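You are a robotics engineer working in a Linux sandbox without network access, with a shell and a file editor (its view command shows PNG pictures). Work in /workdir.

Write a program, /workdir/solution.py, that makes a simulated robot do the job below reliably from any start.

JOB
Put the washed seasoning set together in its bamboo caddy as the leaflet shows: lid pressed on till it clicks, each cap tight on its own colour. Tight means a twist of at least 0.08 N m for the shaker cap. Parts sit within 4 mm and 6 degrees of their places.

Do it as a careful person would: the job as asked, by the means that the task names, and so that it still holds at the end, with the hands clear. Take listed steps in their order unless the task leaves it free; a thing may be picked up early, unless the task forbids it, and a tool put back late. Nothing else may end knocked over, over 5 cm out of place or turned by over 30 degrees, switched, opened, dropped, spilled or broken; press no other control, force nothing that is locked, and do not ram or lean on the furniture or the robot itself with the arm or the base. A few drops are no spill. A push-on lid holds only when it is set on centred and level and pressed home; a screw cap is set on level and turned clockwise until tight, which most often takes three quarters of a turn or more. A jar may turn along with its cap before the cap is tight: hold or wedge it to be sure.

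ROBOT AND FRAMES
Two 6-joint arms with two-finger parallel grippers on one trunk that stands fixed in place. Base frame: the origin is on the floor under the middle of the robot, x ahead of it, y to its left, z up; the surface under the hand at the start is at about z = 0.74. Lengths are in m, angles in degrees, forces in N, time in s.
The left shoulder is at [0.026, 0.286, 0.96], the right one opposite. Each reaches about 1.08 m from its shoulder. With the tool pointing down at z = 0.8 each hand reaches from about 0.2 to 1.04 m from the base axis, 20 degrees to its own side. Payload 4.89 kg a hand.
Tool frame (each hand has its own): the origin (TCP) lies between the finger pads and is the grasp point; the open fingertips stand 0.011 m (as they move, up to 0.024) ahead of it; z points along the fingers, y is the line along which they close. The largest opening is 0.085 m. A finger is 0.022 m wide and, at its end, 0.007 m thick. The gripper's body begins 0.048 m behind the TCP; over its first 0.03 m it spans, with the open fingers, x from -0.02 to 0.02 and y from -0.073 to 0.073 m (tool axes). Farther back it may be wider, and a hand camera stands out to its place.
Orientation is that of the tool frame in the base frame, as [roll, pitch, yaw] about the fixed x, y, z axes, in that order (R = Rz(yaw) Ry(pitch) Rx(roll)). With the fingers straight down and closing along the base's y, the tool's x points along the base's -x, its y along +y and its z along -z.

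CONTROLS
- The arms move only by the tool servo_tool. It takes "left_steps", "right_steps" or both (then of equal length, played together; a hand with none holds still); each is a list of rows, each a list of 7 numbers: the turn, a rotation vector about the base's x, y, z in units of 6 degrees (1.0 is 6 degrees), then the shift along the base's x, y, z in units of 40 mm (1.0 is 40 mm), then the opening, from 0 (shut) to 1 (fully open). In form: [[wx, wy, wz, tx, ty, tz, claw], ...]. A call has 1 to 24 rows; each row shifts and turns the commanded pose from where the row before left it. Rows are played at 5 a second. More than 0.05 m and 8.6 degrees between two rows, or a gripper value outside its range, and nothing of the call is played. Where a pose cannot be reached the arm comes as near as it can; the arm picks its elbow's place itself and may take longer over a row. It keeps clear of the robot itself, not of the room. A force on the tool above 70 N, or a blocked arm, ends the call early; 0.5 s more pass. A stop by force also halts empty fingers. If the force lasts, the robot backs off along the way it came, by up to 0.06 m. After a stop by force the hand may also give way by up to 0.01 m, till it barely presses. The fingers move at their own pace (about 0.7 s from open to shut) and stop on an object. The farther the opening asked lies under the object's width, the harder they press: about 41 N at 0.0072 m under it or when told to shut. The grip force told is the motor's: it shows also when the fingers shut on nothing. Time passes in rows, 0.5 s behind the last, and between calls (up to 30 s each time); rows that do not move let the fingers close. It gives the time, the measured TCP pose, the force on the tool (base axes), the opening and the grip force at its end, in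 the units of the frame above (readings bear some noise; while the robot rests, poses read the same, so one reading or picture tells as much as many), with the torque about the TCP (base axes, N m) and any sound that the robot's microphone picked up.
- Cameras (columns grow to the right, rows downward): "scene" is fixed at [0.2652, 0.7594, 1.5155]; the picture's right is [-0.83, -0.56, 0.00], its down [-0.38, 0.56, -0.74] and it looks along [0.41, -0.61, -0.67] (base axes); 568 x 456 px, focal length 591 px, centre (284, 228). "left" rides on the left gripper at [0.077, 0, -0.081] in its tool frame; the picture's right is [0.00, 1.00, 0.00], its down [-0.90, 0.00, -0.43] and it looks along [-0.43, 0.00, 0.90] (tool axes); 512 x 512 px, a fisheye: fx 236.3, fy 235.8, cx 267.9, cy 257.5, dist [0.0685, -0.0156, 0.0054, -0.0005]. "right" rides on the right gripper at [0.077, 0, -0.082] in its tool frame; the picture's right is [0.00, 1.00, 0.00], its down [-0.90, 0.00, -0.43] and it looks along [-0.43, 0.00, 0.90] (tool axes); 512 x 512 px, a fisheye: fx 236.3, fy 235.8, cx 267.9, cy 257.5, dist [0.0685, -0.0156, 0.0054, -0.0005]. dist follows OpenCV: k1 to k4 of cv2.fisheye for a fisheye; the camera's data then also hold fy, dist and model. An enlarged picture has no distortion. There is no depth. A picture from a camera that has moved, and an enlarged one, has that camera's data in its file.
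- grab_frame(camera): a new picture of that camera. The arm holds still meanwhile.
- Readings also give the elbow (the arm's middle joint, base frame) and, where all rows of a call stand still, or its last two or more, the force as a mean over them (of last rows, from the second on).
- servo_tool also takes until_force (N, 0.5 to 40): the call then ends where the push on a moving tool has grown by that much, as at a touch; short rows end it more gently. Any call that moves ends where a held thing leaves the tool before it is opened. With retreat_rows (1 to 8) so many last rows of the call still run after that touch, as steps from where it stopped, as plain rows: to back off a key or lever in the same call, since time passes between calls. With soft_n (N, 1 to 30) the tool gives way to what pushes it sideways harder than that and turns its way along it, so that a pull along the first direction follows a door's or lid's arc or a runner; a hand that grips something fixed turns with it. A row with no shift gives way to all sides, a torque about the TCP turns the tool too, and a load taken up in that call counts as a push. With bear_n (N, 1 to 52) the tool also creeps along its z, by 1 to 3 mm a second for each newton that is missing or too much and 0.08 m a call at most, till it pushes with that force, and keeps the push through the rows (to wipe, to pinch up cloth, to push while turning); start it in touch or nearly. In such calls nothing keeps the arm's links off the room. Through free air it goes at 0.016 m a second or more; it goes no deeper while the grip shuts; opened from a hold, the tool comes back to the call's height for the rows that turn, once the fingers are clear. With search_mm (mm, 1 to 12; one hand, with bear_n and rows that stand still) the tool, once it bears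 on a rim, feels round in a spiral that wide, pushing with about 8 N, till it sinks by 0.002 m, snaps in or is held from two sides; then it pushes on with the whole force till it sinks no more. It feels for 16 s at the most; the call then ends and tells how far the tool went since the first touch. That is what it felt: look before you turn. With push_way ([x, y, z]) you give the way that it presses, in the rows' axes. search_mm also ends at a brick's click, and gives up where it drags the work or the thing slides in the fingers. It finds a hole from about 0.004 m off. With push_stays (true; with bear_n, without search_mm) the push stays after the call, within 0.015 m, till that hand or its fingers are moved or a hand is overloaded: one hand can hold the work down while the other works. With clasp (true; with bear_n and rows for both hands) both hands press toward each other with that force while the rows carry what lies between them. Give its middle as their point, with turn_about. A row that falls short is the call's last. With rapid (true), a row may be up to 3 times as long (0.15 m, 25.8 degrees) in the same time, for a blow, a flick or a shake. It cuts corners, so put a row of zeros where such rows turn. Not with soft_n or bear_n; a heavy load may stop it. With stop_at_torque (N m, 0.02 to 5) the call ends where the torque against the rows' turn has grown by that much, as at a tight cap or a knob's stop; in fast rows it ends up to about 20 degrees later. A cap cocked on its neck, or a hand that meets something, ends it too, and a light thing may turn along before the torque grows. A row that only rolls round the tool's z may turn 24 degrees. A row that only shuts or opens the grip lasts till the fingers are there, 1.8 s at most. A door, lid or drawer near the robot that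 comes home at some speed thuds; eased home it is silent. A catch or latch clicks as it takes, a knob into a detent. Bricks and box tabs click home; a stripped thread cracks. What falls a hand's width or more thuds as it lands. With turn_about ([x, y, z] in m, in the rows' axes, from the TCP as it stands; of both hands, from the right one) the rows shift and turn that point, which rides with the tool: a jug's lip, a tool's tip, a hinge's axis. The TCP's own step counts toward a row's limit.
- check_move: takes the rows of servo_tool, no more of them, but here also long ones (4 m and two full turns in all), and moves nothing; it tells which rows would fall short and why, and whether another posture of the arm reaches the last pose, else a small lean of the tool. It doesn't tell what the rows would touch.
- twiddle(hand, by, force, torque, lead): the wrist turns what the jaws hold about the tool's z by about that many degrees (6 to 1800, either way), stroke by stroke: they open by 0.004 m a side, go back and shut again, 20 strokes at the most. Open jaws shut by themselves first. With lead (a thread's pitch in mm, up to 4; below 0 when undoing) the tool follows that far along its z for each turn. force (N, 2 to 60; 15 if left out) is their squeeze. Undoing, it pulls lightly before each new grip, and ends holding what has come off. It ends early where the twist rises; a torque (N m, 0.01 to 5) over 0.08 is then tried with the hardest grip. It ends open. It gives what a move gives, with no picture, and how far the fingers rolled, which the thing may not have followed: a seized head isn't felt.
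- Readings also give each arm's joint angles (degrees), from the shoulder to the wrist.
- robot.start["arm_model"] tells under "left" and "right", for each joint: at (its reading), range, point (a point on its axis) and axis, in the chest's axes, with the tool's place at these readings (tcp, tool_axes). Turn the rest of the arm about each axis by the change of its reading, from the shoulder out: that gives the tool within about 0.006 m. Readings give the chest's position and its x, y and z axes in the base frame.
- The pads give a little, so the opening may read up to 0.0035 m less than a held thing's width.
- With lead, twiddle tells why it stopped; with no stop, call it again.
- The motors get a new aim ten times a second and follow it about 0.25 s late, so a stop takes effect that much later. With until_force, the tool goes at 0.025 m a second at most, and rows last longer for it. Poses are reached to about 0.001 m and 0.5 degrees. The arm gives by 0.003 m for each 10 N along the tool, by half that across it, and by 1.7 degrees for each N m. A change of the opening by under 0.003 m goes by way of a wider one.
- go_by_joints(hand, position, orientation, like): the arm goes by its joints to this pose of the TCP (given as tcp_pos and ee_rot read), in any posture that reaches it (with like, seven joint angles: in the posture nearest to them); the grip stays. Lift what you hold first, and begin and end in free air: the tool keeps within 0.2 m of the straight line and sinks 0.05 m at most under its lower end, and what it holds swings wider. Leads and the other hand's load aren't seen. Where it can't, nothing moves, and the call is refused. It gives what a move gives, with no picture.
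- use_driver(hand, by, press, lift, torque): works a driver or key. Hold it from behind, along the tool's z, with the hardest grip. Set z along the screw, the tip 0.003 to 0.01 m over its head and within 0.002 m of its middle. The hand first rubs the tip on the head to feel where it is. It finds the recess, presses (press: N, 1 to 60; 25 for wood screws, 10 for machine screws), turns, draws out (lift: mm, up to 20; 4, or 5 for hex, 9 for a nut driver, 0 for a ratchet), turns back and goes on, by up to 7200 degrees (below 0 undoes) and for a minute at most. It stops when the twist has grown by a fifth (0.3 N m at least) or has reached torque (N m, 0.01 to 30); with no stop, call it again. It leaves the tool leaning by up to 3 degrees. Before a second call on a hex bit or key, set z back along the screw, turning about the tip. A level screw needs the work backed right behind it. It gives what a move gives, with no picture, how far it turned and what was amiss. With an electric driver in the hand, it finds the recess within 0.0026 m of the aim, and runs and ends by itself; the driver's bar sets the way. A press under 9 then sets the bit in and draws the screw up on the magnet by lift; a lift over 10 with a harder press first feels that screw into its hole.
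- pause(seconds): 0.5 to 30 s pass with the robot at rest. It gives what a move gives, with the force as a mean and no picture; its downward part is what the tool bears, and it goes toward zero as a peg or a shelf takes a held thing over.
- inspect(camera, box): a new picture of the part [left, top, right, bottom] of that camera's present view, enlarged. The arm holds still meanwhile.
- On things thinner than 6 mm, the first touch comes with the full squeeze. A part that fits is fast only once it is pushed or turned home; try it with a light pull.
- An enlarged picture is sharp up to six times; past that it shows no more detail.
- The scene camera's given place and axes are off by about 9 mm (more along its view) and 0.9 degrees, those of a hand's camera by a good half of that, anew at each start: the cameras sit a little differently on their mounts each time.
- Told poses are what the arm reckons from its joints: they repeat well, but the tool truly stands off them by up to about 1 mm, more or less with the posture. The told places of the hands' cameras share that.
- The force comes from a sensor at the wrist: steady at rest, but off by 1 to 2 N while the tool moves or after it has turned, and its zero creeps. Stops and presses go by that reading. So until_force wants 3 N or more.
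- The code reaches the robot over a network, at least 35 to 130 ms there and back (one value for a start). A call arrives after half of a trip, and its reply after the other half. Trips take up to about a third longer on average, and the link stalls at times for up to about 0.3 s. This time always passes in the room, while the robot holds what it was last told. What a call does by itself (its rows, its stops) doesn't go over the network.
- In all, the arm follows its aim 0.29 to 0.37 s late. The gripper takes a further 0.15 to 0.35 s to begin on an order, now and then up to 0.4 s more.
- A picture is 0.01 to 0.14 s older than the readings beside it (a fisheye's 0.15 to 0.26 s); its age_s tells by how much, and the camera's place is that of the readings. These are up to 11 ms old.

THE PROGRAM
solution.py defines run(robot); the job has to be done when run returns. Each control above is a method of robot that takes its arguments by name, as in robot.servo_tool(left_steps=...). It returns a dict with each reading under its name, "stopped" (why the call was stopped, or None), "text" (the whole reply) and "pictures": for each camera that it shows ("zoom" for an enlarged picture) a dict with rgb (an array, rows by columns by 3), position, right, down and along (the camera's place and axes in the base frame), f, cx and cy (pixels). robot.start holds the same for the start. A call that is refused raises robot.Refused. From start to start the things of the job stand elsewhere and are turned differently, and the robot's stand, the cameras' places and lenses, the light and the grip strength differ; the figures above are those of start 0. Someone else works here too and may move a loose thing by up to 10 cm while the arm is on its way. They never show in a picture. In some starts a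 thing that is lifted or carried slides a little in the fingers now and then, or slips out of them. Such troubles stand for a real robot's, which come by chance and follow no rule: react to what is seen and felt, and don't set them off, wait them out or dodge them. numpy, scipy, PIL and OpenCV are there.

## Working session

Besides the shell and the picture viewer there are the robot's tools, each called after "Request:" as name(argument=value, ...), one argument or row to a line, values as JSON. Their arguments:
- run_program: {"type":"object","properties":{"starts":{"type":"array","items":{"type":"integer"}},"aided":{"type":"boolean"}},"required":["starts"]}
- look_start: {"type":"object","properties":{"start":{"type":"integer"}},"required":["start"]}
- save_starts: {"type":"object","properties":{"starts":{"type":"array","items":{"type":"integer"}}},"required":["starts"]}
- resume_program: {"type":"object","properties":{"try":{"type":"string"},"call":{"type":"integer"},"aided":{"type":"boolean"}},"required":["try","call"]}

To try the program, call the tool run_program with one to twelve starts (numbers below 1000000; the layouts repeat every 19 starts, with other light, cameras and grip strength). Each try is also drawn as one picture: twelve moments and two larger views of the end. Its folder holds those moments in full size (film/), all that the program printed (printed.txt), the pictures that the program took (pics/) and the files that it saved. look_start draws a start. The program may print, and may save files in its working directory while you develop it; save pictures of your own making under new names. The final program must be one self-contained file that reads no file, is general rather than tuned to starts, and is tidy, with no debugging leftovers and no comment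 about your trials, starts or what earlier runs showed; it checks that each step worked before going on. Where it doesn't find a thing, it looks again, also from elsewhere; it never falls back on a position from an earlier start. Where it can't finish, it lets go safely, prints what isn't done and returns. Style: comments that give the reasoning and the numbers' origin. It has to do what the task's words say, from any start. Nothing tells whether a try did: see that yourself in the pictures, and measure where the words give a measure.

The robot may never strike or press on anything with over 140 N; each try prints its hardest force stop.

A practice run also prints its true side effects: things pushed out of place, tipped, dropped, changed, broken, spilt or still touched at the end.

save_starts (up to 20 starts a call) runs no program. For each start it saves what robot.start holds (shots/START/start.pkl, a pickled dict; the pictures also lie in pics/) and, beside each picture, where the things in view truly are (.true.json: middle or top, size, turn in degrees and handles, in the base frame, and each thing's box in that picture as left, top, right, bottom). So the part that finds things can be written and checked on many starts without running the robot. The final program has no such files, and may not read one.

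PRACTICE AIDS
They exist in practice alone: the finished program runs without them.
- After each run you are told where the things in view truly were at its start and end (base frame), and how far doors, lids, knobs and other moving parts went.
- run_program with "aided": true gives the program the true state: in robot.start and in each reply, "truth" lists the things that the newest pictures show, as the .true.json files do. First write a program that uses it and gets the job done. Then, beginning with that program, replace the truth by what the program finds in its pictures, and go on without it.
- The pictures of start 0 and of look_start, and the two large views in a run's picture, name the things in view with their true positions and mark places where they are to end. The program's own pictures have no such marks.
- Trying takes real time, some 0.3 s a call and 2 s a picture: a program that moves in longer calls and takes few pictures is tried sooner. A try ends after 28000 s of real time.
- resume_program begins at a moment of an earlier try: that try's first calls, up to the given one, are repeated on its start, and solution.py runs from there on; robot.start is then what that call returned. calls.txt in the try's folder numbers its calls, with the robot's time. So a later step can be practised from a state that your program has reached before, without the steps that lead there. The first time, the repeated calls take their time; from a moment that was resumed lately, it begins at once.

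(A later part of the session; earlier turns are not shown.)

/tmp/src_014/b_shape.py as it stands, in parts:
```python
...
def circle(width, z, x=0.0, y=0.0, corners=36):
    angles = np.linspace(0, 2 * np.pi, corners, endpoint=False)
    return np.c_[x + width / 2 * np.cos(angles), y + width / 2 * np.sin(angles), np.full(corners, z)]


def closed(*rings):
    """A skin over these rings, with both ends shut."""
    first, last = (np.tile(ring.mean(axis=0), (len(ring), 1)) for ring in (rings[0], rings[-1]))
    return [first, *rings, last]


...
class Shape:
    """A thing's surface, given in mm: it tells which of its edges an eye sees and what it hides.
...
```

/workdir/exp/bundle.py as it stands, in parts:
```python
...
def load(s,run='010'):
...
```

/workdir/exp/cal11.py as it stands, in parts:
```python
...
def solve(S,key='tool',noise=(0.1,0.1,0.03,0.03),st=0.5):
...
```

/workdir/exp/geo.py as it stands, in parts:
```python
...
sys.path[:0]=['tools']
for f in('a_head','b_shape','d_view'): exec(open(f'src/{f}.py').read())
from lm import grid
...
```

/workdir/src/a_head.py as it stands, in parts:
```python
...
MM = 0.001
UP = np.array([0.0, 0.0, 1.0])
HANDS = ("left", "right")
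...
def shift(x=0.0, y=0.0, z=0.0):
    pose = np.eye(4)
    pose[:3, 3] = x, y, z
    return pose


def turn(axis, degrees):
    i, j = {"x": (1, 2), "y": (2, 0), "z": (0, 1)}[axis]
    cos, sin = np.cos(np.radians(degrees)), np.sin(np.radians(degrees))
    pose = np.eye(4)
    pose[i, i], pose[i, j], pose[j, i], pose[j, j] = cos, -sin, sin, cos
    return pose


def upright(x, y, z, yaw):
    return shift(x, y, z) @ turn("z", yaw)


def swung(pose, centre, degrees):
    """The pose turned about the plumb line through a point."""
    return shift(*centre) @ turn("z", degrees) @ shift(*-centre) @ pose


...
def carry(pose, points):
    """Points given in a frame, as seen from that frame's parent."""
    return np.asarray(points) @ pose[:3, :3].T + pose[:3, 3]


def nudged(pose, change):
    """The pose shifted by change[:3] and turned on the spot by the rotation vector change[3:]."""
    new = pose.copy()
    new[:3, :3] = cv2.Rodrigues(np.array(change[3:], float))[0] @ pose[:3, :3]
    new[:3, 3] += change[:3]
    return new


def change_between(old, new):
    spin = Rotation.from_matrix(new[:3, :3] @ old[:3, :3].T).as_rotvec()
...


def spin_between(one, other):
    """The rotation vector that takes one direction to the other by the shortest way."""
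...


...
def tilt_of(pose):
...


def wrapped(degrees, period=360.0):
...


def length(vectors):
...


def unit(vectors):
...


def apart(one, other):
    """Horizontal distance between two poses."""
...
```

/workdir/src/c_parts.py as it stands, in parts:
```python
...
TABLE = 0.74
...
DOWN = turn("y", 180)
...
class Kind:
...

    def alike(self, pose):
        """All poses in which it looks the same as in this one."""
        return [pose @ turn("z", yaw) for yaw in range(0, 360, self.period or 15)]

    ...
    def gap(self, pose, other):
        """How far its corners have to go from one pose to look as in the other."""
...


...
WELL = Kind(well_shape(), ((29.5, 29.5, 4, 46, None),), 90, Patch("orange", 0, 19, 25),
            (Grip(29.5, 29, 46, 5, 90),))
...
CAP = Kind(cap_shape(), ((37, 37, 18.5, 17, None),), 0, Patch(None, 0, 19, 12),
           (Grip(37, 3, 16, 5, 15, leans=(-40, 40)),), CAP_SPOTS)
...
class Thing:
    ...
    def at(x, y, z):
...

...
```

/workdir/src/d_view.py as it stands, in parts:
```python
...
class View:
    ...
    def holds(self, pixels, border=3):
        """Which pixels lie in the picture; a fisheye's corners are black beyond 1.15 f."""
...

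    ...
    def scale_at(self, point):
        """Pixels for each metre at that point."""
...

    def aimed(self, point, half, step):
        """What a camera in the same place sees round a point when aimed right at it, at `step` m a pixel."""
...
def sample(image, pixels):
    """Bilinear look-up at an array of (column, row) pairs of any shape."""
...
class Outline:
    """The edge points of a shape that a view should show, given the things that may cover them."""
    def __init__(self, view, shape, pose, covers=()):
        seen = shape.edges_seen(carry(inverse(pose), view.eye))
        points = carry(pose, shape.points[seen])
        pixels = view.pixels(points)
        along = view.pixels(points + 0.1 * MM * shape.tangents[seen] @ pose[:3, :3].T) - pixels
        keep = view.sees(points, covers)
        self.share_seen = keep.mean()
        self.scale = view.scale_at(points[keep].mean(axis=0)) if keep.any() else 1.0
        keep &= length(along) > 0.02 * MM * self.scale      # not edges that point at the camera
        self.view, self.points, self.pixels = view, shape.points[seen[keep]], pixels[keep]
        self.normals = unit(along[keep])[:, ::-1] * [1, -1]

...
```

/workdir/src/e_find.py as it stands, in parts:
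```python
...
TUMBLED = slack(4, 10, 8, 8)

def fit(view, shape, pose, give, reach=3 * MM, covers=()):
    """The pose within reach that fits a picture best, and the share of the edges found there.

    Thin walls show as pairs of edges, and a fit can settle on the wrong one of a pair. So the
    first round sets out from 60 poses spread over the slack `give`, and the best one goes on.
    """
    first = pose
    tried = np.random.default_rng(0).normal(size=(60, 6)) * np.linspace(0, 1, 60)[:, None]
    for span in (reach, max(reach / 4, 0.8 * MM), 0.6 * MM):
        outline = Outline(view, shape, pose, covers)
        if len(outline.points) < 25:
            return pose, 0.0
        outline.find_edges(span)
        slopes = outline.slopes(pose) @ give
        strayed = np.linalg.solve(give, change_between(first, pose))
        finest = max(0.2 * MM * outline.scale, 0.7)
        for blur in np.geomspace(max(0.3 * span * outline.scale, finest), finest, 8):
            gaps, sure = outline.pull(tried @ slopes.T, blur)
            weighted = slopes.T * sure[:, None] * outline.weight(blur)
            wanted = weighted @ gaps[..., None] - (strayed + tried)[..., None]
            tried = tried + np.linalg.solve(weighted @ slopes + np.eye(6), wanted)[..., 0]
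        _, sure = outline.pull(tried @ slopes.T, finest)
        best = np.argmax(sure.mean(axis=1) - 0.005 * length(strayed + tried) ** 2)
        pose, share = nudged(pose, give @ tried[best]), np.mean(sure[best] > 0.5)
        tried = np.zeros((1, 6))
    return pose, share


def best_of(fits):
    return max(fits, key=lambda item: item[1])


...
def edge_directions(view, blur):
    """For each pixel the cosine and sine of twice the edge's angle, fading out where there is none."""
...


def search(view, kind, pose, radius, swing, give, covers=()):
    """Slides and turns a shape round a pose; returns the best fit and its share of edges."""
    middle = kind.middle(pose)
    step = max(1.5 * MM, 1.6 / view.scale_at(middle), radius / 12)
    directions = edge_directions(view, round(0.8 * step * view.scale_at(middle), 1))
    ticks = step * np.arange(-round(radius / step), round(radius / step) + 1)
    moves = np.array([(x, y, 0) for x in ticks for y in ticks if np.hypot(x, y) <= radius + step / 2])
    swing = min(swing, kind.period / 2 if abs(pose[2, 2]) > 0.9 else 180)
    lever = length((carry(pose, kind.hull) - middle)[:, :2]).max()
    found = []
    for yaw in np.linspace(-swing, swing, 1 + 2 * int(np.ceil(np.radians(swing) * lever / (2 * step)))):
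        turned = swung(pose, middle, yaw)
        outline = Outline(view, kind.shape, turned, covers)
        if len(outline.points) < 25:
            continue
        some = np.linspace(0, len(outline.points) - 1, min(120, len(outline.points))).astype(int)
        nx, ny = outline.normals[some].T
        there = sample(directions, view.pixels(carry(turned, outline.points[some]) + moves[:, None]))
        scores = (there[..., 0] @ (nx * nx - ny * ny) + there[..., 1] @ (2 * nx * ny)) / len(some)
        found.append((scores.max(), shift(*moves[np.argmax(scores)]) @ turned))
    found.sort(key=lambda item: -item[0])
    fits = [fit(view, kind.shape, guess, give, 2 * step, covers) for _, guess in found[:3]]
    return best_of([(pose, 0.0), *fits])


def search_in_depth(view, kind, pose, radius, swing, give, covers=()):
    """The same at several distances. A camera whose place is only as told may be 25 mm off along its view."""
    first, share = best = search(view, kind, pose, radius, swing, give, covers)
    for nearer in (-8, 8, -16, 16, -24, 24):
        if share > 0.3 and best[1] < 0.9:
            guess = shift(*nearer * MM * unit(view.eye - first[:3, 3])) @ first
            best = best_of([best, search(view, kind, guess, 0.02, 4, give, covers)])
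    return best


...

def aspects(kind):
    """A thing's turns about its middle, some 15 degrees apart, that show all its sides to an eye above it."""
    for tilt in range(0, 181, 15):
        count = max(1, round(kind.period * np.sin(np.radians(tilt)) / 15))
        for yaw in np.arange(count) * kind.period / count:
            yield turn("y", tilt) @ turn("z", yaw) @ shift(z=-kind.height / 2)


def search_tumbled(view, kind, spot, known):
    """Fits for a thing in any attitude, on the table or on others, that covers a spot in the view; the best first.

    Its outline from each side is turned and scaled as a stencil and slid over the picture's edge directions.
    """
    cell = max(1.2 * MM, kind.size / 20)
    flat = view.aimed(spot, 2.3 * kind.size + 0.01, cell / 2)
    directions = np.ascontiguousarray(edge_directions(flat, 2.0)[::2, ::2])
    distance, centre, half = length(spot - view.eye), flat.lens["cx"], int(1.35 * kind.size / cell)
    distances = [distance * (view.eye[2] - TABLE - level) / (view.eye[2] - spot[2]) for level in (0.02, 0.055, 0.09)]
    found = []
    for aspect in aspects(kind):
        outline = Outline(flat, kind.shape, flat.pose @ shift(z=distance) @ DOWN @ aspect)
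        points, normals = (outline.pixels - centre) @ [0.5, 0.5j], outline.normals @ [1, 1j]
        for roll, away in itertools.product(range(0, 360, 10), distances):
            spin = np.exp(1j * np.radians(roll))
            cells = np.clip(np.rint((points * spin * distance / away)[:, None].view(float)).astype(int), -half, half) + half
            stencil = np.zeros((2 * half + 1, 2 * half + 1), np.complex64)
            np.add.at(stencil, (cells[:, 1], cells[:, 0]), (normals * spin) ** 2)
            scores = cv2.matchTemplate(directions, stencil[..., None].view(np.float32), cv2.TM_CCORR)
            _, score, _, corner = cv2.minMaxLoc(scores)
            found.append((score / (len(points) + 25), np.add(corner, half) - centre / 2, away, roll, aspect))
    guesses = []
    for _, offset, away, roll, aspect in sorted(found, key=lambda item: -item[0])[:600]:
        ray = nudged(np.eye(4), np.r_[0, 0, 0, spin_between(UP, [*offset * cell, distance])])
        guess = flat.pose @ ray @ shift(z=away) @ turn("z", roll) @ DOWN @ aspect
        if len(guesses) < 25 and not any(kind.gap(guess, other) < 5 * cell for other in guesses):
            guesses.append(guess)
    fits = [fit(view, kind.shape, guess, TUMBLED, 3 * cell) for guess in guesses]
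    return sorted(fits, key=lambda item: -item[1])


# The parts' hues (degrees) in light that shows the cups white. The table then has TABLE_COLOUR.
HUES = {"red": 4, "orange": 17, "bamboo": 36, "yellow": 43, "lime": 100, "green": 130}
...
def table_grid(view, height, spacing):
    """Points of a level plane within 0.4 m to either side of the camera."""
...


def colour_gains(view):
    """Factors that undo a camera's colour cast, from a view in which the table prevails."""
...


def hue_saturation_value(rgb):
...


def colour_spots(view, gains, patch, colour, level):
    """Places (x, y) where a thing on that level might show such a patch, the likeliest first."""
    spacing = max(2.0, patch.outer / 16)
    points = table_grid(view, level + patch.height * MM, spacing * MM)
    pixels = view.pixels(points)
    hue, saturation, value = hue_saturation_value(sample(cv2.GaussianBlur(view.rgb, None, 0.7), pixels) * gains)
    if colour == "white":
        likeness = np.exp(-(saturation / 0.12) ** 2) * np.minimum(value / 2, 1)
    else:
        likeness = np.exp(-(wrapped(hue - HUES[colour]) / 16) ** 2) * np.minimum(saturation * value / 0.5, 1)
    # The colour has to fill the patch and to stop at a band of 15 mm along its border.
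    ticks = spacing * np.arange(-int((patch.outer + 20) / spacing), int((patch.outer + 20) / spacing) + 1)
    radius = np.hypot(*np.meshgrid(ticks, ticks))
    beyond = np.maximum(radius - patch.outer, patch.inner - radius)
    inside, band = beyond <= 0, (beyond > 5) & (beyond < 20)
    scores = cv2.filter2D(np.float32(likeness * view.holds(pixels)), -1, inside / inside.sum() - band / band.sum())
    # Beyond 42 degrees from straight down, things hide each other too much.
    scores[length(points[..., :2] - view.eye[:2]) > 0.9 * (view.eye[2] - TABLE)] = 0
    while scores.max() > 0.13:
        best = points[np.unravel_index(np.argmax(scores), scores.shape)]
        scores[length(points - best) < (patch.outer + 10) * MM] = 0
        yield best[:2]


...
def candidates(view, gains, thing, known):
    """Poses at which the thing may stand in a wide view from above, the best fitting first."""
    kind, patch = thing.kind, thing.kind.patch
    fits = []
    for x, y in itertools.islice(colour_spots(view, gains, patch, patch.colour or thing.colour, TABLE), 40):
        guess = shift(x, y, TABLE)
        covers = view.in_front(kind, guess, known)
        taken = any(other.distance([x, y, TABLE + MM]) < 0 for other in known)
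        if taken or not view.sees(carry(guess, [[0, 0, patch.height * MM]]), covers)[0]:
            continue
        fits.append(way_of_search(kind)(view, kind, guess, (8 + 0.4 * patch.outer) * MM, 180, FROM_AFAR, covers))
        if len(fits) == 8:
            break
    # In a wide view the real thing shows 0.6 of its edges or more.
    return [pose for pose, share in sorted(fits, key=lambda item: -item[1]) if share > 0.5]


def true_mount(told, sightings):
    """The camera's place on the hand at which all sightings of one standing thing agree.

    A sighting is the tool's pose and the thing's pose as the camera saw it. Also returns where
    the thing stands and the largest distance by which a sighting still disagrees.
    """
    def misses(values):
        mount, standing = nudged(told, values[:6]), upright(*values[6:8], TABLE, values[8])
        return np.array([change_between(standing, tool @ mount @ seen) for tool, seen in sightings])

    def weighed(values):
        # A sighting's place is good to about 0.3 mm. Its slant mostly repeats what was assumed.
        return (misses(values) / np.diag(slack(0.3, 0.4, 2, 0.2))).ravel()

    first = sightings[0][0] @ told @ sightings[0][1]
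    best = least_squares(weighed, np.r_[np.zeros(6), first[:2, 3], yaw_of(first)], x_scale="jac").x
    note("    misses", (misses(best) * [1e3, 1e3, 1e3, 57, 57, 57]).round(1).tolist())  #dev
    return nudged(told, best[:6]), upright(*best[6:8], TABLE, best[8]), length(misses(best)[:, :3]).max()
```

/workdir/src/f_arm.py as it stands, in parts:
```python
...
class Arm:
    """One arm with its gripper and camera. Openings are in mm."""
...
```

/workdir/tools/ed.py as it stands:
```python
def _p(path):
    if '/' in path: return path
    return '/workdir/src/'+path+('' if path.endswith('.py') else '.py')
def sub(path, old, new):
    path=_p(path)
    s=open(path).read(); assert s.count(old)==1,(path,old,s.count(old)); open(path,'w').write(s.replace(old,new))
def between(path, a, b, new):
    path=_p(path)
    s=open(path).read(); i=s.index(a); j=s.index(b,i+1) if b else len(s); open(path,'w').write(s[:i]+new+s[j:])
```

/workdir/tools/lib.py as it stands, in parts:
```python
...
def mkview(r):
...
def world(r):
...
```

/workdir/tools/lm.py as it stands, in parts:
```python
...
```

```bash
cd /workdir && export OMP_NUM_THREADS=1 OPENBLAS_NUM_THREADS=1 && python3 - <<'EOF'
import sys,re; sys.path.insert(0,'tools')
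from ed import *
between('d_view','        self.view, self.points, self.pixels = view',None,'''        self.view, self.pose, self.points, self.pixels = view, pose, shape.points[seen[keep]], pixels[keep]
        self.normals = unit(along[keep])[:, ::-1] * [1, -1]

    def steps(self, reach):
        """The six sharpest steps in the picture across each point, within reach: their offsets (m) and weights."""
        ticks = np.arange(-int(reach * self.scale) - 4, int(reach * self.scale) + 5)
        line = self.pixels[:, None] + ticks[None, :, None] * self.normals[:, None]
        aside = self.normals[:, None, ::-1] * [-1.5, 1.5]
        left, middle, right = (sample(self.view.tones, line + side * aside) for side in (-1, 0, 1))
        profile = (left + middle + right) / 3
        across = length(profile[:, 3:-1] - profile[:, 1:-3] + 0.5 * (profile[:, 4:] - profile[:, :-4])) / 4
        lengthwise = length((right - left)[:, 1:-3] + (right - left)[:, 2:-2] + (right - left)[:, 3:-1]) / 9
        before, peak, after = across[:, :-2], across[:, 1:-1], across[:, 2:]
        # An edge that runs the wrong way, or a step as weak as the grain, doesn't count.
        valid = (peak > before) & (peak >= after) & (peak > max(1.0, 1.5 * self.view.grain))
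        valid &= (lengthwise[:, 1:-1] < 0.5 * peak + 0.5) & self.view.holds(line[:, 3:-3], border=2)
        place = ticks[3:-3] + 0.5 * (before - after) / np.minimum(before - 2 * peak + after, -1e-6)
        peak, place = (np.pad(np.where(valid, values, 0), ((0, 0), (0, 3))) for values in (peak, place))
        best = np.argsort(-peak, axis=1)[:, :6]
        peak, place = (np.take_along_axis(values, best, 1) for values in (peak, place))
        # Sharpening leaves weak echoes beside a strong edge: they are weighed against it.
        return place / self.scale, peak ** 2 / (peak ** 2 + 2.0 ** 2 + (0.3 * peak[:, :1]) ** 2)

    def slopes(self):
        """How far (m) the points move across their edges with each of the pose's six changes."""
        moved = [self.view.pixels(carry(nudged(self.pose, step), self.points)) for step in 1e-5 * np.eye(6)]
        return np.sum((moved - self.pixels) * self.normals, axis=2).T / 1e-5 / self.scale


''')
between('e_find','def fit(view,','def best_of','''def fit(views, shape, pose, give, reach=3 * MM, covers=()):
    """The pose within reach that fits the pictures best, and the share of the edges found there.

    Thin walls show as pairs of edges, and a fit can settle on the wrong one of a pair. So the
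    first round sets out from 60 poses spread over the slack `give`, and the best one goes on.
    """
    def pull(blur):
        """How far the steps within about this distance draw each point, and how surely."""
        gaps = offsets - (tried @ slopes.T)[..., None]
        odds = weights * np.exp(-0.5 * (gaps / blur) ** 2)
        total = odds.sum(axis=-1)
        return (odds * gaps).sum(axis=-1) / (total + 1e-12), total / (total + 0.1)

    first = pose
    tried = np.random.default_rng(0).normal(size=(60, 6)) * np.linspace(0, 1, 60)[:, None]
    for span in (reach, max(reach / 4, 0.8 * MM), 0.6 * MM):
        outlines = [Outline(view, shape, pose, covers) for view in views]
        if min(len(outline.points) for outline in outlines) < 25:
            return pose, 0.0
        offsets, weights = np.concatenate([outline.steps(span) for outline in outlines], axis=1)
        slopes = np.concatenate([outline.slopes() for outline in outlines]) @ give
        strayed = np.linalg.solve(give, change_between(first, pose))
        finest = max(0.2 * MM, *(0.7 / outline.scale for outline in outlines))
        for blur in np.geomspace(max(0.3 * span, finest), finest, 8):
            gaps, sure = pull(blur)
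            # Neighbouring points err alike, so a whole outline counts as no more than eight readings.
            weighted = slopes.T * sure[:, None] * 8 * len(views) / max(len(slopes), 50) / blur ** 2
            wanted = weighted @ gaps[..., None] - (strayed + tried)[..., None]
            tried = tried + np.linalg.solve(weighted @ slopes + np.eye(6), wanted)[..., 0]
        _, sure = pull(finest)
        best = np.argmax(sure.mean(axis=1) - 0.005 * length(strayed + tried) ** 2)
        pose, share = nudged(pose, give @ tried[best]), np.mean(sure[best] > 0.5)
        tried = np.zeros((1, 6))
    return pose, share


''')
for f in ('e_find','h_scene','i_job'):
    p=f'src/{f}.py'; s=open(p).read(); open(p,'w').write(re.sub(r'\bfit\(view,','fit([view],',s))
between('e_find','def aspects(kind)',"# The parts' hues (degrees)",'')
between('e_find','def colour_spots','    # The colour has to fill','''def likeness(rgb, colour):
    """From 0 to 1, how much each pixel has that colour, once the camera's cast is undone."""
    hue, saturation, value = hue_saturation_value(rgb)
    if colour == "white":
        return np.exp(-(saturation / 0.12) ** 2) * np.minimum(value / 2, 1)
    return np.exp(-(wrapped(hue - HUES[colour]) / 16) ** 2) * np.minimum(saturation * value / 0.5, 1)


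def colour_spots(view, gains, patch, colour):
    """Points at which a thing on the table might show such a patch, the likeliest first."""
    spacing = max(2.0, patch.outer / 16)
    points = table_grid(view, TABLE + patch.height * MM, spacing * MM)
    pixels = view.pixels(points)
    alike = likeness(sample(cv2.GaussianBlur(view.rgb, None, 0.7), pixels) * gains, colour) * view.holds(pixels)
''')
sub('e_find','np.float32(likeness * view.holds(pixels))','np.float32(alike)')
sub('e_find','yield best[:2]','yield best')
sub('e_find','for x, y in itertools.islice(colour_spots(view, gains, patch, patch.colour or thing.colour, TABLE), 40)','for x, y, _ in itertools.islice(colour_spots(view, gains, patch, patch.colour or thing.colour), 40)')
sub('e_find','def true_mount(','''def aspects(kind):
    """A thing's turns about its middle, some 15 degrees apart, that show all its sides to an eye above it."""
    for tilt in range(0, 181, 15):
        count = max(1, round(kind.period * np.sin(np.radians(tilt)) / 15))
        for yaw in np.arange(count) * kind.period / count:
            yield turn("y", tilt) @ turn("z", yaw) @ shift(z=-kind.height / 2)


def tumbled_candidates(view, gains, thing, spot):
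    """Poses in any attitude, on the table or on other things, in which a part may cover a spot of a view.

    Its outline from each side is turned and scaled as a stencil, and slid over the picture's edge
    directions. Edges near its colour count the most.
    """
    kind = thing.kind
    cell = max(1.2 * MM, kind.size / 20)
    flat = view.aimed(spot, 2.3 * kind.size + 0.01, cell / 2)
    coloured = cv2.dilate(cv2.blur(likeness(flat.rgb * gains, thing.colour or kind.patch.colour), (3, 3)), np.ones((9, 9)))
    directions = np.float32((edge_directions(flat, 2.0) * (0.4 + 0.6 * coloured[..., None]))[::2, ::2])
    distance, centre, half = length(spot - view.eye), flat.lens["cx"], int(1.35 * kind.size / cell)
    distances = distance * (view.eye[2] - TABLE - np.array([0.015, 0.05, 0.085])) / (view.eye[2] - spot[2])
    found = []
    for aspect in aspects(kind):
        outline = Outline(flat, kind.shape, flat.pose @ shift(z=distance) @ DOWN @ aspect)
        points, normals = (outline.pixels - centre) @ [0.5, 0.5j], outline.normals @ [1, 1j]
        for roll, away in itertools.product(range(0, 360, 10), distances):
            spin = np.exp(1j * np.radians(roll))
            cells = np.rint((points * spin * distance / away)[:, None].view(float)).astype(int).clip(-half, half) + half
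            stencil = np.zeros((2 * half + 1, 2 * half + 1), np.complex64)
            np.add.at(stencil, (cells[:, 1], cells[:, 0]), (normals * spin) ** 2)
            scores = cv2.matchTemplate(directions, stencil[..., None].view(np.float32), cv2.TM_CCORR)
            _, score, _, corner = cv2.minMaxLoc(scores)
            found.append((score / np.sqrt(len(points) + 1), np.add(corner, half) - centre / 2, away, roll, aspect))
    poses = []
    for _, offset, away, roll, aspect in sorted(found, key=lambda item: -item[0])[:1000]:
        ray = nudged(np.eye(4), np.r_[0, 0, 0, spin_between(UP, [*offset * cell, distance])])
        pose = flat.pose @ ray @ shift(z=away) @ turn("z", roll) @ DOWN @ aspect
        if len(poses) < 25 and kind.lowest(pose) > TABLE - 0.025 and all(kind.gap(pose, other) > 5 * cell for other in poses):
            poses.append(pose)
    return poses


def best_tumbled(views, kind, guesses, known):
    """The pose near one of the guesses that views from two places bear out best, and its share of edges.

    The closed side of a cap or cup fits wherever the open side does, so the number of edges counts too.
    """
    def evidence(pose, share):
        return (share - 0.35) * sum(len(Outline(view, kind.shape, pose, known).points) for view in views)

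    fits = [fit(views, kind.shape, guess, TUMBLED, 4 * MM + kind.size / 8) for guess in guesses]
    fits = [fit(views, kind.shape, pose, TUMBLED / 2, 4 * MM, known) for pose, share in fits if share > 0.25]
    fits = [(pose, share) for pose, share in fits if kind.lowest(pose) > TABLE - 5 * MM
            and not any(other.kind is kind and length(kind.middle(pose) - kind.middle(other.pose)) < 0.015 for other in known)]
    return max(fits, key=lambda item: evidence(*item), default=(None, 0.0))


def true_mount(''')
sub('c_parts','''    def alike(self, pose):''','''    def lowest(self, pose):
        return carry(pose, self.shape.points)[:, 2].min()

    def alike(self, pose):''')
EOF
cat > exp/tumble.py <<'EOF'
exec(open('/workdir/tools/lib.py').read())
from multiprocessing import Pool
import re
S=pickle.load(open('/tmp/drops.pkl','rb'))
CACHE=pickle.load(open('/tmp/guesses.pkl','rb')) if os.environ.get('C') else {}
def one(k):
    s,i,w,r=S[k]; T=world(r); th=T[r['index']]; kind=th.kind
    t=[t for t in w['truth'] if length(np.array(t['centre'])-r['centre'])<1e-4]
    if not t or r['centre'][2]<0.7: return None
    v=mkview(r); spot=r['pose'][:3,3]; spot=v.eye+(spot-v.eye)*(v.eye[2]-TABLE-0.04)/(v.eye[2]-spot[2])
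    v2=mkview(S[k^1][3])
    t0=time.time(); G=CACHE.get(k) or tumbled_candidates(v,colour_gains(mkview(w)),th,spot)
    known=[x for x in T if x.found and x.distance(spot)<kind.size+0.05]
    p,sh=best_tumbled([v,v2],kind,G,known); t0=time.time()-t0
    def ok(p,dd=0.005,da=8):
        d=kind.middle(p)-r['centre']; tl=tilt_of(p)
        return length(d)<dd and (abs(tl-t[0]['tilt'])<da or kind is WELL and abs(180-tl-t[0]['tilt'])<da)
    rank=next((j for j,g in enumerate(G) if ok(g,0.03,20)),None)
    if p is None: p=np.eye(4)
    return k,th.name,t[0]['tilt'],G,p,sh,ok(p),rank,t0,(kind.middle(p)-r['centre'])/MM,length(v.eye-v2.eye)
if __name__=='__main__':
    ks=[int(a) for a in sys.argv[1:]] or range(0,len(S),2)
    R=[x for x in Pool(2).map(one,ks,1) if x]
    pickle.dump(R,open('/tmp/tumble.pkl','wb'))
    if not sys.argv[1:]: pickle.dump({x[0]:x[3] for x in R},open('/tmp/guesses.pkl','wb'))
    for name in ('tub','well','cup','dipper$','frame','lid','shaker','cap'):
        Q=[x for x in R if re.search(name,x[1])]
        if Q: print(name,'t%.0f'%np.mean([x[8] for x in Q]),' '.join(f"{sh:.2f}" if o else f"[X{k}({tl}>{tilt_of(p):.0f}) {sh:.2f} r{rank} {d.round().astype(int).tolist()} b{b:.2f}]" for k,n,tl,G,p,sh,o,rank,_,d,b in Q))
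    print(sum(x[6] for x in R),len(R))
EOF
time python3 exp/tumble.py
```

```text
tub t12 0.85
well t9 0.99 0.99
cup t33 0.98 0.89 [X28(97>84) 0.88 r7 [-1, 0, 0] b0.19] 0.79 0.83 0.93 0.82 0.86 [X122(90>78) 0.49 r1 [0, 8, 4] b0.20] 0.95 0.95
dipper$ t34 0.91 0.77 0.87 0.79 0.90
frame t14 0.90 0.92 0.95 0.88 0.96 0.88 0.98 0.96 [X146(30>151) 0.51 rNone [-2, 2, 3] b0.13]
lid t10 0.87 [X38(32>174) 0.28 rNone [-99, 35, -16] b0.09] 0.97 [X114(5>2) 0.45 rNone [-99, 4, -1] b0.14] [X138(0>166) 0.49 rNone [1, 0, 9] b0.07] [X150(15>170) 0.54 rNone [1, 3, -11] b0.12]
shaker t11 0.85 0.87 0.84 0.86 [X46(90>86) 0.60 rNone [-5, 4, -21] b0.06] 0.84 0.77 0.83 0.87 0.86 0.81 [X90(0>176) 0.61 r7 [-2, -2, -15] b0.12] 0.82 0.91 0.87 0.71 0.87 [X130(90>168) 0.54 rNone [19, 9, 2] b0.02] 0.88 [X144(0>174) 0.38 rNone [21, 49, 39] b0.11]
cap t4 0.86 0.80 [X24(0>179) 0.51 rNone [-1, 0, -1] b0.13] 0.93 0.64 0.78 0.73 0.83 0.83 0.91 0.96 0.85 0.92 [X94(0>179) 0.37 rNone [1, 0, -1] b0.13] [X110(0>174) 0.35 rNone [-1, 0, 0] b0.16] 0.84 0.71 [X132(0>180) 0.50 rNone [-1, 1, -1] b0.07] [X136(0>171) 0.38 rNone [0, 1, 1] b0.12] [X140(0>179) 0.50 rNone [34, 25, -1] b0.08] [X148(18>161) 0.47 rNone [0, 0, -1] b0.20] [X152(20>160) 0.51 rNone [0, 0, -4] b0.03] 0.60
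58 77
real	9m2.896s
user	17m13.208s
sys	0m16.051s
```

```bash
cd /workdir && export OMP_NUM_THREADS=1 OPENBLAS_NUM_THREADS=1 && python3 - <<'EOF'
import sys,re; sys.path.insert(0,'tools')
from ed import *
between('e_find','def search(view,','def search_in_depth','''def best_shift(view, kind, pose, moves, blur, covers=()):
    """The pose after that one of the moves which lays its outline best on the picture's edges, and a score."""
    outline = Outline(view, kind.shape, pose, covers)
    if len(outline.points) < 25:
        return pose, -1.0
    some = np.linspace(0, len(outline.points) - 1, min(120, len(outline.points))).astype(int)
    nx, ny = outline.normals[some].T
    there = sample(edge_directions(view, round(blur, 1)), view.pixels(carry(pose, outline.points[some]) + moves[:, None]))
    scores = (there[..., 0] @ (nx * nx - ny * ny) + there[..., 1] @ (2 * nx * ny)) / len(some)
    return shift(*moves[np.argmax(scores)]) @ pose, scores.max()


def search(view, kind, pose, radius, swing, give, covers=()):
    """Slides and turns a shape round a pose; returns the best fit and its share of edges."""
    middle = kind.middle(pose)
    step = max(1.5 * MM, 1.6 / view.scale_at(middle), radius / 12)
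    ticks = step * np.arange(-round(radius / step), round(radius / step) + 1)
    moves = np.array([(x, y, 0) for x in ticks for y in ticks if np.hypot(x, y) <= radius + step / 2])
    swing = min(swing, kind.period / 2 if abs(pose[2, 2]) > 0.9 else 180)
    lever = length((carry(pose, kind.hull) - middle)[:, :2]).max()
    yaws = np.linspace(-swing, swing, 1 + 2 * int(np.ceil(np.radians(swing) * lever / (2 * step))))
    blur = 0.8 * step * view.scale_at(middle)
    found = ranked(best_shift(view, kind, swung(pose, middle, yaw), moves, blur, covers) for yaw in yaws)
    return best_of([fit([view], kind.shape, guess, give, 2 * step, covers) for guess, _ in found[:3]])


''')
sub('e_find','''def best_of(fits):
    return max(fits, key=lambda item: item[1])
''','''def ranked(fits):
    return sorted(fits, key=lambda item: -item[1])


def best_of(fits):
    return ranked(fits)[0]
''')
sub('e_find','sorted(fits, key=lambda item: -item[1]) if share','ranked(fits) if share')
between('e_find','def aspects(kind)','def best_tumbled','''def tumbled_candidates(view, gains, thing, spot):
    """Poses in any attitude, on the table or on other things, in which a part may cover a spot of a view.

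    Its outlines from all sides, 15 degrees apart, are turned and scaled as stencils and slid over
    the picture's edge directions, where edges near its colour count the most. The three best
    poses of each slant are kept, since one view often can't tell the slants apart.
    """
    kind = thing.kind
    cell = max(1.2 * MM, kind.size / 20)
    flat = view.aimed(spot, 2.3 * kind.size + 0.01, cell / 2)
    coloured = cv2.dilate(cv2.blur(likeness(flat.rgb * gains, thing.colour or kind.patch.colour), (3, 3)), np.ones((9, 9)))
    directions = np.float32((edge_directions(flat, 2.0) * (0.4 + 0.6 * coloured[..., None]))[::2, ::2])
    distance, centre, half = length(spot - view.eye), flat.lens["cx"], int(1.35 * kind.size / cell)
    distances = distance * (view.eye[2] - TABLE - np.array([0.015, 0.05, 0.085])) / (view.eye[2] - spot[2])

    def match(aspect, outline, roll, away):
        spin = np.exp(1j * np.radians(roll))
        points = (outline.pixels - centre) @ [[0.5], [0.5j]] * spin * distance / away
        columns, rows = np.rint(points.view(float)).astype(int).clip(-half, half).T + half
        stencil = np.zeros((2 * half + 1, 2 * half + 1, 1), np.complex64)
        np.add.at(stencil, (rows, columns, 0), (outline.normals @ [1, 1j] * spin) ** 2)
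        _, score, _, corner = cv2.minMaxLoc(cv2.matchTemplate(directions, stencil.view(np.float32), cv2.TM_CCORR))
        swing = spin_between(UP, [*(np.add(corner, half) - centre / 2) * cell, distance])
        pose = flat.pose @ nudged(np.eye(4), np.r_[0, 0, 0, swing]) @ upright(0, 0, away, roll) @ aspect
        return pose, score / (len(points) + 25)

    poses = []
    for slant in range(0, 181, 15):
        found, kept = [], []
        sides = max(1, round(kind.period * np.sin(np.radians(slant)) / 15))
        for side in np.arange(sides) * kind.period / sides:
            aspect = DOWN @ turn("y", slant) @ upright(0, 0, -kind.height / 2, side)
            outline = Outline(flat, kind.shape, flat.pose @ shift(z=distance) @ aspect)
            found += [best_of([match(aspect, outline, roll, away) for away in distances]) for roll in range(0, 360, 10)]
        for pose, _ in ranked(found):
            if len(kept) < 3 and all(kind.gap(pose, other) > 5 * cell for other in kept):
                kept.append(pose)
        poses += kept
    return poses


''')
sub('e_find','''    fits = [fit(views, kind.shape, guess, TUMBLED, 4 * MM + kind.size / 8) for guess in guesses]
''','''    def at_its_distance(pose):
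        moves = np.outer(np.arange(-0.08, 0.08, 0.004), unit(views[0].eye - kind.middle(pose)))
        moves = moves[kind.lowest(pose) + moves[:, 2] > TABLE - 0.015]
        return best_shift(views[1], kind, pose, moves, (MM + kind.size / 40) * views[1].scale_at(guesses[0][:3, 3]))[0]

    fits = [fit(views, kind.shape, at_its_distance(guess), TUMBLED, 4 * MM + kind.size / 8) for guess in guesses]
''')
EOF
sed -i 's/ok(g,0.03,20)/ok(g,0.08,20)/' exp/tumble.py; time timeout 570 python3 exp/tumble.py 122 146 38 114 138 150 46 90 130 144 24 94 110 132 136 140 148 152 16 10 66 4 12 20 8 18 40 0 14 26
```

```text
tub t16 0.85
well t14 0.99
cup t37 0.74
frame t15 0.95 0.90 0.92
lid t13 [X38(32>129) 0.38 rNone [0, 6, 1] b0.09] 0.97 0.96 0.89 0.87 0.97
shaker t15 0.78 0.75 0.82 0.92 0.85 0.87 0.84
cap t5 0.97 0.59 0.69 0.96 [X136(0>8) 0.81 r0 [-1, 1, 3] b0.12] 0.98 0.94 0.97 0.86 0.80 0.63
28 30
real	3m1.407s
user	5m46.048s
sys	0m0.341s
```

```bash
cd /workdir && export OMP_NUM_THREADS=1 OPENBLAS_NUM_THREADS=1 && cat exp/plantest.py && cat > exp/seeds.py <<'EOF'
exec(open('/workdir/tools/lib.py').read())
st=pickle.load(open('/workdir/shots/0/start.pkl','rb')); rb=types.SimpleNamespace(start=st)
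for side in HANDS:
    a=Arm(rb,side,dict(st)); print(side,a.base,a.sidestep,a.wrist_link,a.tool_length,a.span)
S=pickle.load(open('/tmp/drops.pkl','rb')); out=collections.defaultdict(list)
for k,(s,i,w,r) in enumerate(S):
    T=world(r); th=T[r['index']]; kind=th.kind
    if r['centre'][2]<0.7: continue
    v=mkview(w); g=colour_gains(v); known=[t for t in T if t.found]
    patch=replace(kind.patch,inner=0,outer=kind.patch.outer-kind.patch.inner,height=40)
    spots=list(itertools.islice(colour_spots(v,g,patch,patch.colour or th.colour),60))
    def key(sp):
        line=np.linspace(v.eye,sp+0.03*unit(sp-v.eye),60)
        return length(sp[:2]-th.pose[:2,3])+0.15*any(o.distance(line).min()<0.005 for o in known)
    spots.sort(key=key); kept=[]
    for sp in spots:
        if all(length(sp-q)>0.7*kind.size for q in kept): kept.append(sp)
    d=[length(np.cross(r['centre']-v.eye,unit(sp-v.eye))) for sp in kept]
    rk=next((j for j,x in enumerate(d) if x<0.95*kind.size+0.008),None)
    out[th.name.split()[-1]].append(rk if rk==0 else f'{k}:{rk}')
for n in out: print(n,*out[n])
# cap inside
R=[]
for k in (18,42,74,80,84,156,8,40):
    r=S[k][3]; vs=[mkview(r),mkview(S[k+1][3])]
    G=pickle.load(open('/tmp/guesses.pkl','rb'))[k]; p,sh=best_tumbled(vs,CAP,G,[]); R.append((vs,p))
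for inner,deep,outer in [(i,14.5,37.3) for i in (29,29.5,30,30.5,31,31.5)]+[(30.5,d,37.3) for d in (12,13,15.5)]+[(30.5,14.5,o) for o in (36.5,36.9)]:
    sh=Shape([closed(*(circle(w,z,corners=60) for w,z in ((inner,deep),(inner,0),(outer,0),(37.1,15.9),(35.1,16.9))))])
    print(inner,deep,outer,np.mean([fit(vs,sh,p,TUMBLED/2)[1] for vs,p in R]).round(3),end=' | ')
EOF
python3 exp/seeds.py
```

```text
exec(open('/workdir/tools/lib.py').read())
for s in (map(int,sys.argv[1:]) if sys.argv[1:] else range(19)):
    d=pickle.load(open(f'shots/{s}/start.pkl','rb')); robot=types.SimpleNamespace(start=d)
    arms=[Arm(robot,h,dict(d)) for h in HANDS]
    if s==0:
        for a in arms: print(a.base,a.sidestep,a.wrist_link,a.tool_length,a.span)
    caddy=Thing('caddy',CADDY); parts=leaflet_steps(caddy); T=truth(s)
    for p in [caddy]+parts:
        t=[t for t in T if t['name']==NAMES.get(p.name,p.name)][0]; T.remove(t); p.pose=upright(*t['centre'][:2],TABLE,t['yaw'])
    lf=Thing('leaflet',LEAFLET,pose=shift(caddy.pose[0,3]+0.2,caddy.pose[1,3],TABLE)@turn('y',30))
    area=cv2.convexHull(np.float32([p.pose[:2,3] for p in parts]))[:,0]
    out=[];t0=time.time()
    for p in parts:
        others=[o for o in [caddy,lf]+parts if o is not p]
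        goals=free_seats(arms,p,others)
        txt=''
        for k in range(4):
            tr=plan(arms,p,goals,others,area)
            if tr is None: txt+='NONE'; p.pose=goals[0]; break
            txt+=f"{tr.arm.side[0].upper()}{tr.grasp.lean}{'*' if tr.grasp.grip.cost else ''}"+(f"({tr.cost-tr.grasp.cost:.0f})" if tr.cost-tr.grasp.cost>9 else ''); p.pose=tr.goal
            if tr.seat is not None:
                if len(p.seats)==1: p.pose=goals[0]
                break
            txt+='>'
        p.seated=True; out.append(p.name.split()[-1][:2]+':'+txt)
    print(s,' '.join(out),'%.0fs'%(time.time()-t0))
left [0.06 0.42 0.96] -0.13396743999999997 0.09997518 0.24210072 0.8110372537002655
right [ 0.06 -0.42  0.96] 0.13382830999999998 0.09992364000000001 0.24204575 0.8110195260250985
well 0:1 1:2 0 0
cup 0 0 0 0 0 29:1 0 0 0 0 0 0 0 0 0 0 122:2 123:3 0 0 0 0
shaker 0 0 0 13:6 20:3 21:4 0 0 46:6 47:4 0 0 0 0 0 0 70:3 71:1 0 0 0 0 90:3 91:5 92:2 93:2 0 0 102:1 103:2 0 0 0 0 130:2 131:3 0 0 0 0
cap 0 0 0 0 0 0 0 0 0 0 0 0 0 0 56:2 57:2 0 0 0 0 80:3 81:5 84:1 85:1 0 0 94:None 95:None 0 0 0 0 124:None 125:None 0 0 0 0 140:None 141:None 0 0 152:None 153:None 156:None 0
lid 0 11:1 0 0 0 0 0 0 0 0 0 0
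frame 0 0 0 0 0 0 0 0 0 0 0 0 0 0 0 0 0 0
tub 0 0
dipper 0 0 0 0 0 0 0 0 0 0
29 14.5 37.3 0.563 | 29.5 14.5 37.3 0.667 | 30 14.5 37.3 0.799 | 30.5 14.5 37.3 0.835 | 31 14.5 37.3 0.828 | 31.5 14.5 37.3 0.772 | 30.5 12 37.3 0.846 | 30.5 13 37.3 0.846 | 30.5 15.5 37.3 0.826 | 30.5 14.5 36.5 0.811 | 30.5 14.5 36.9 0.831 | 
```

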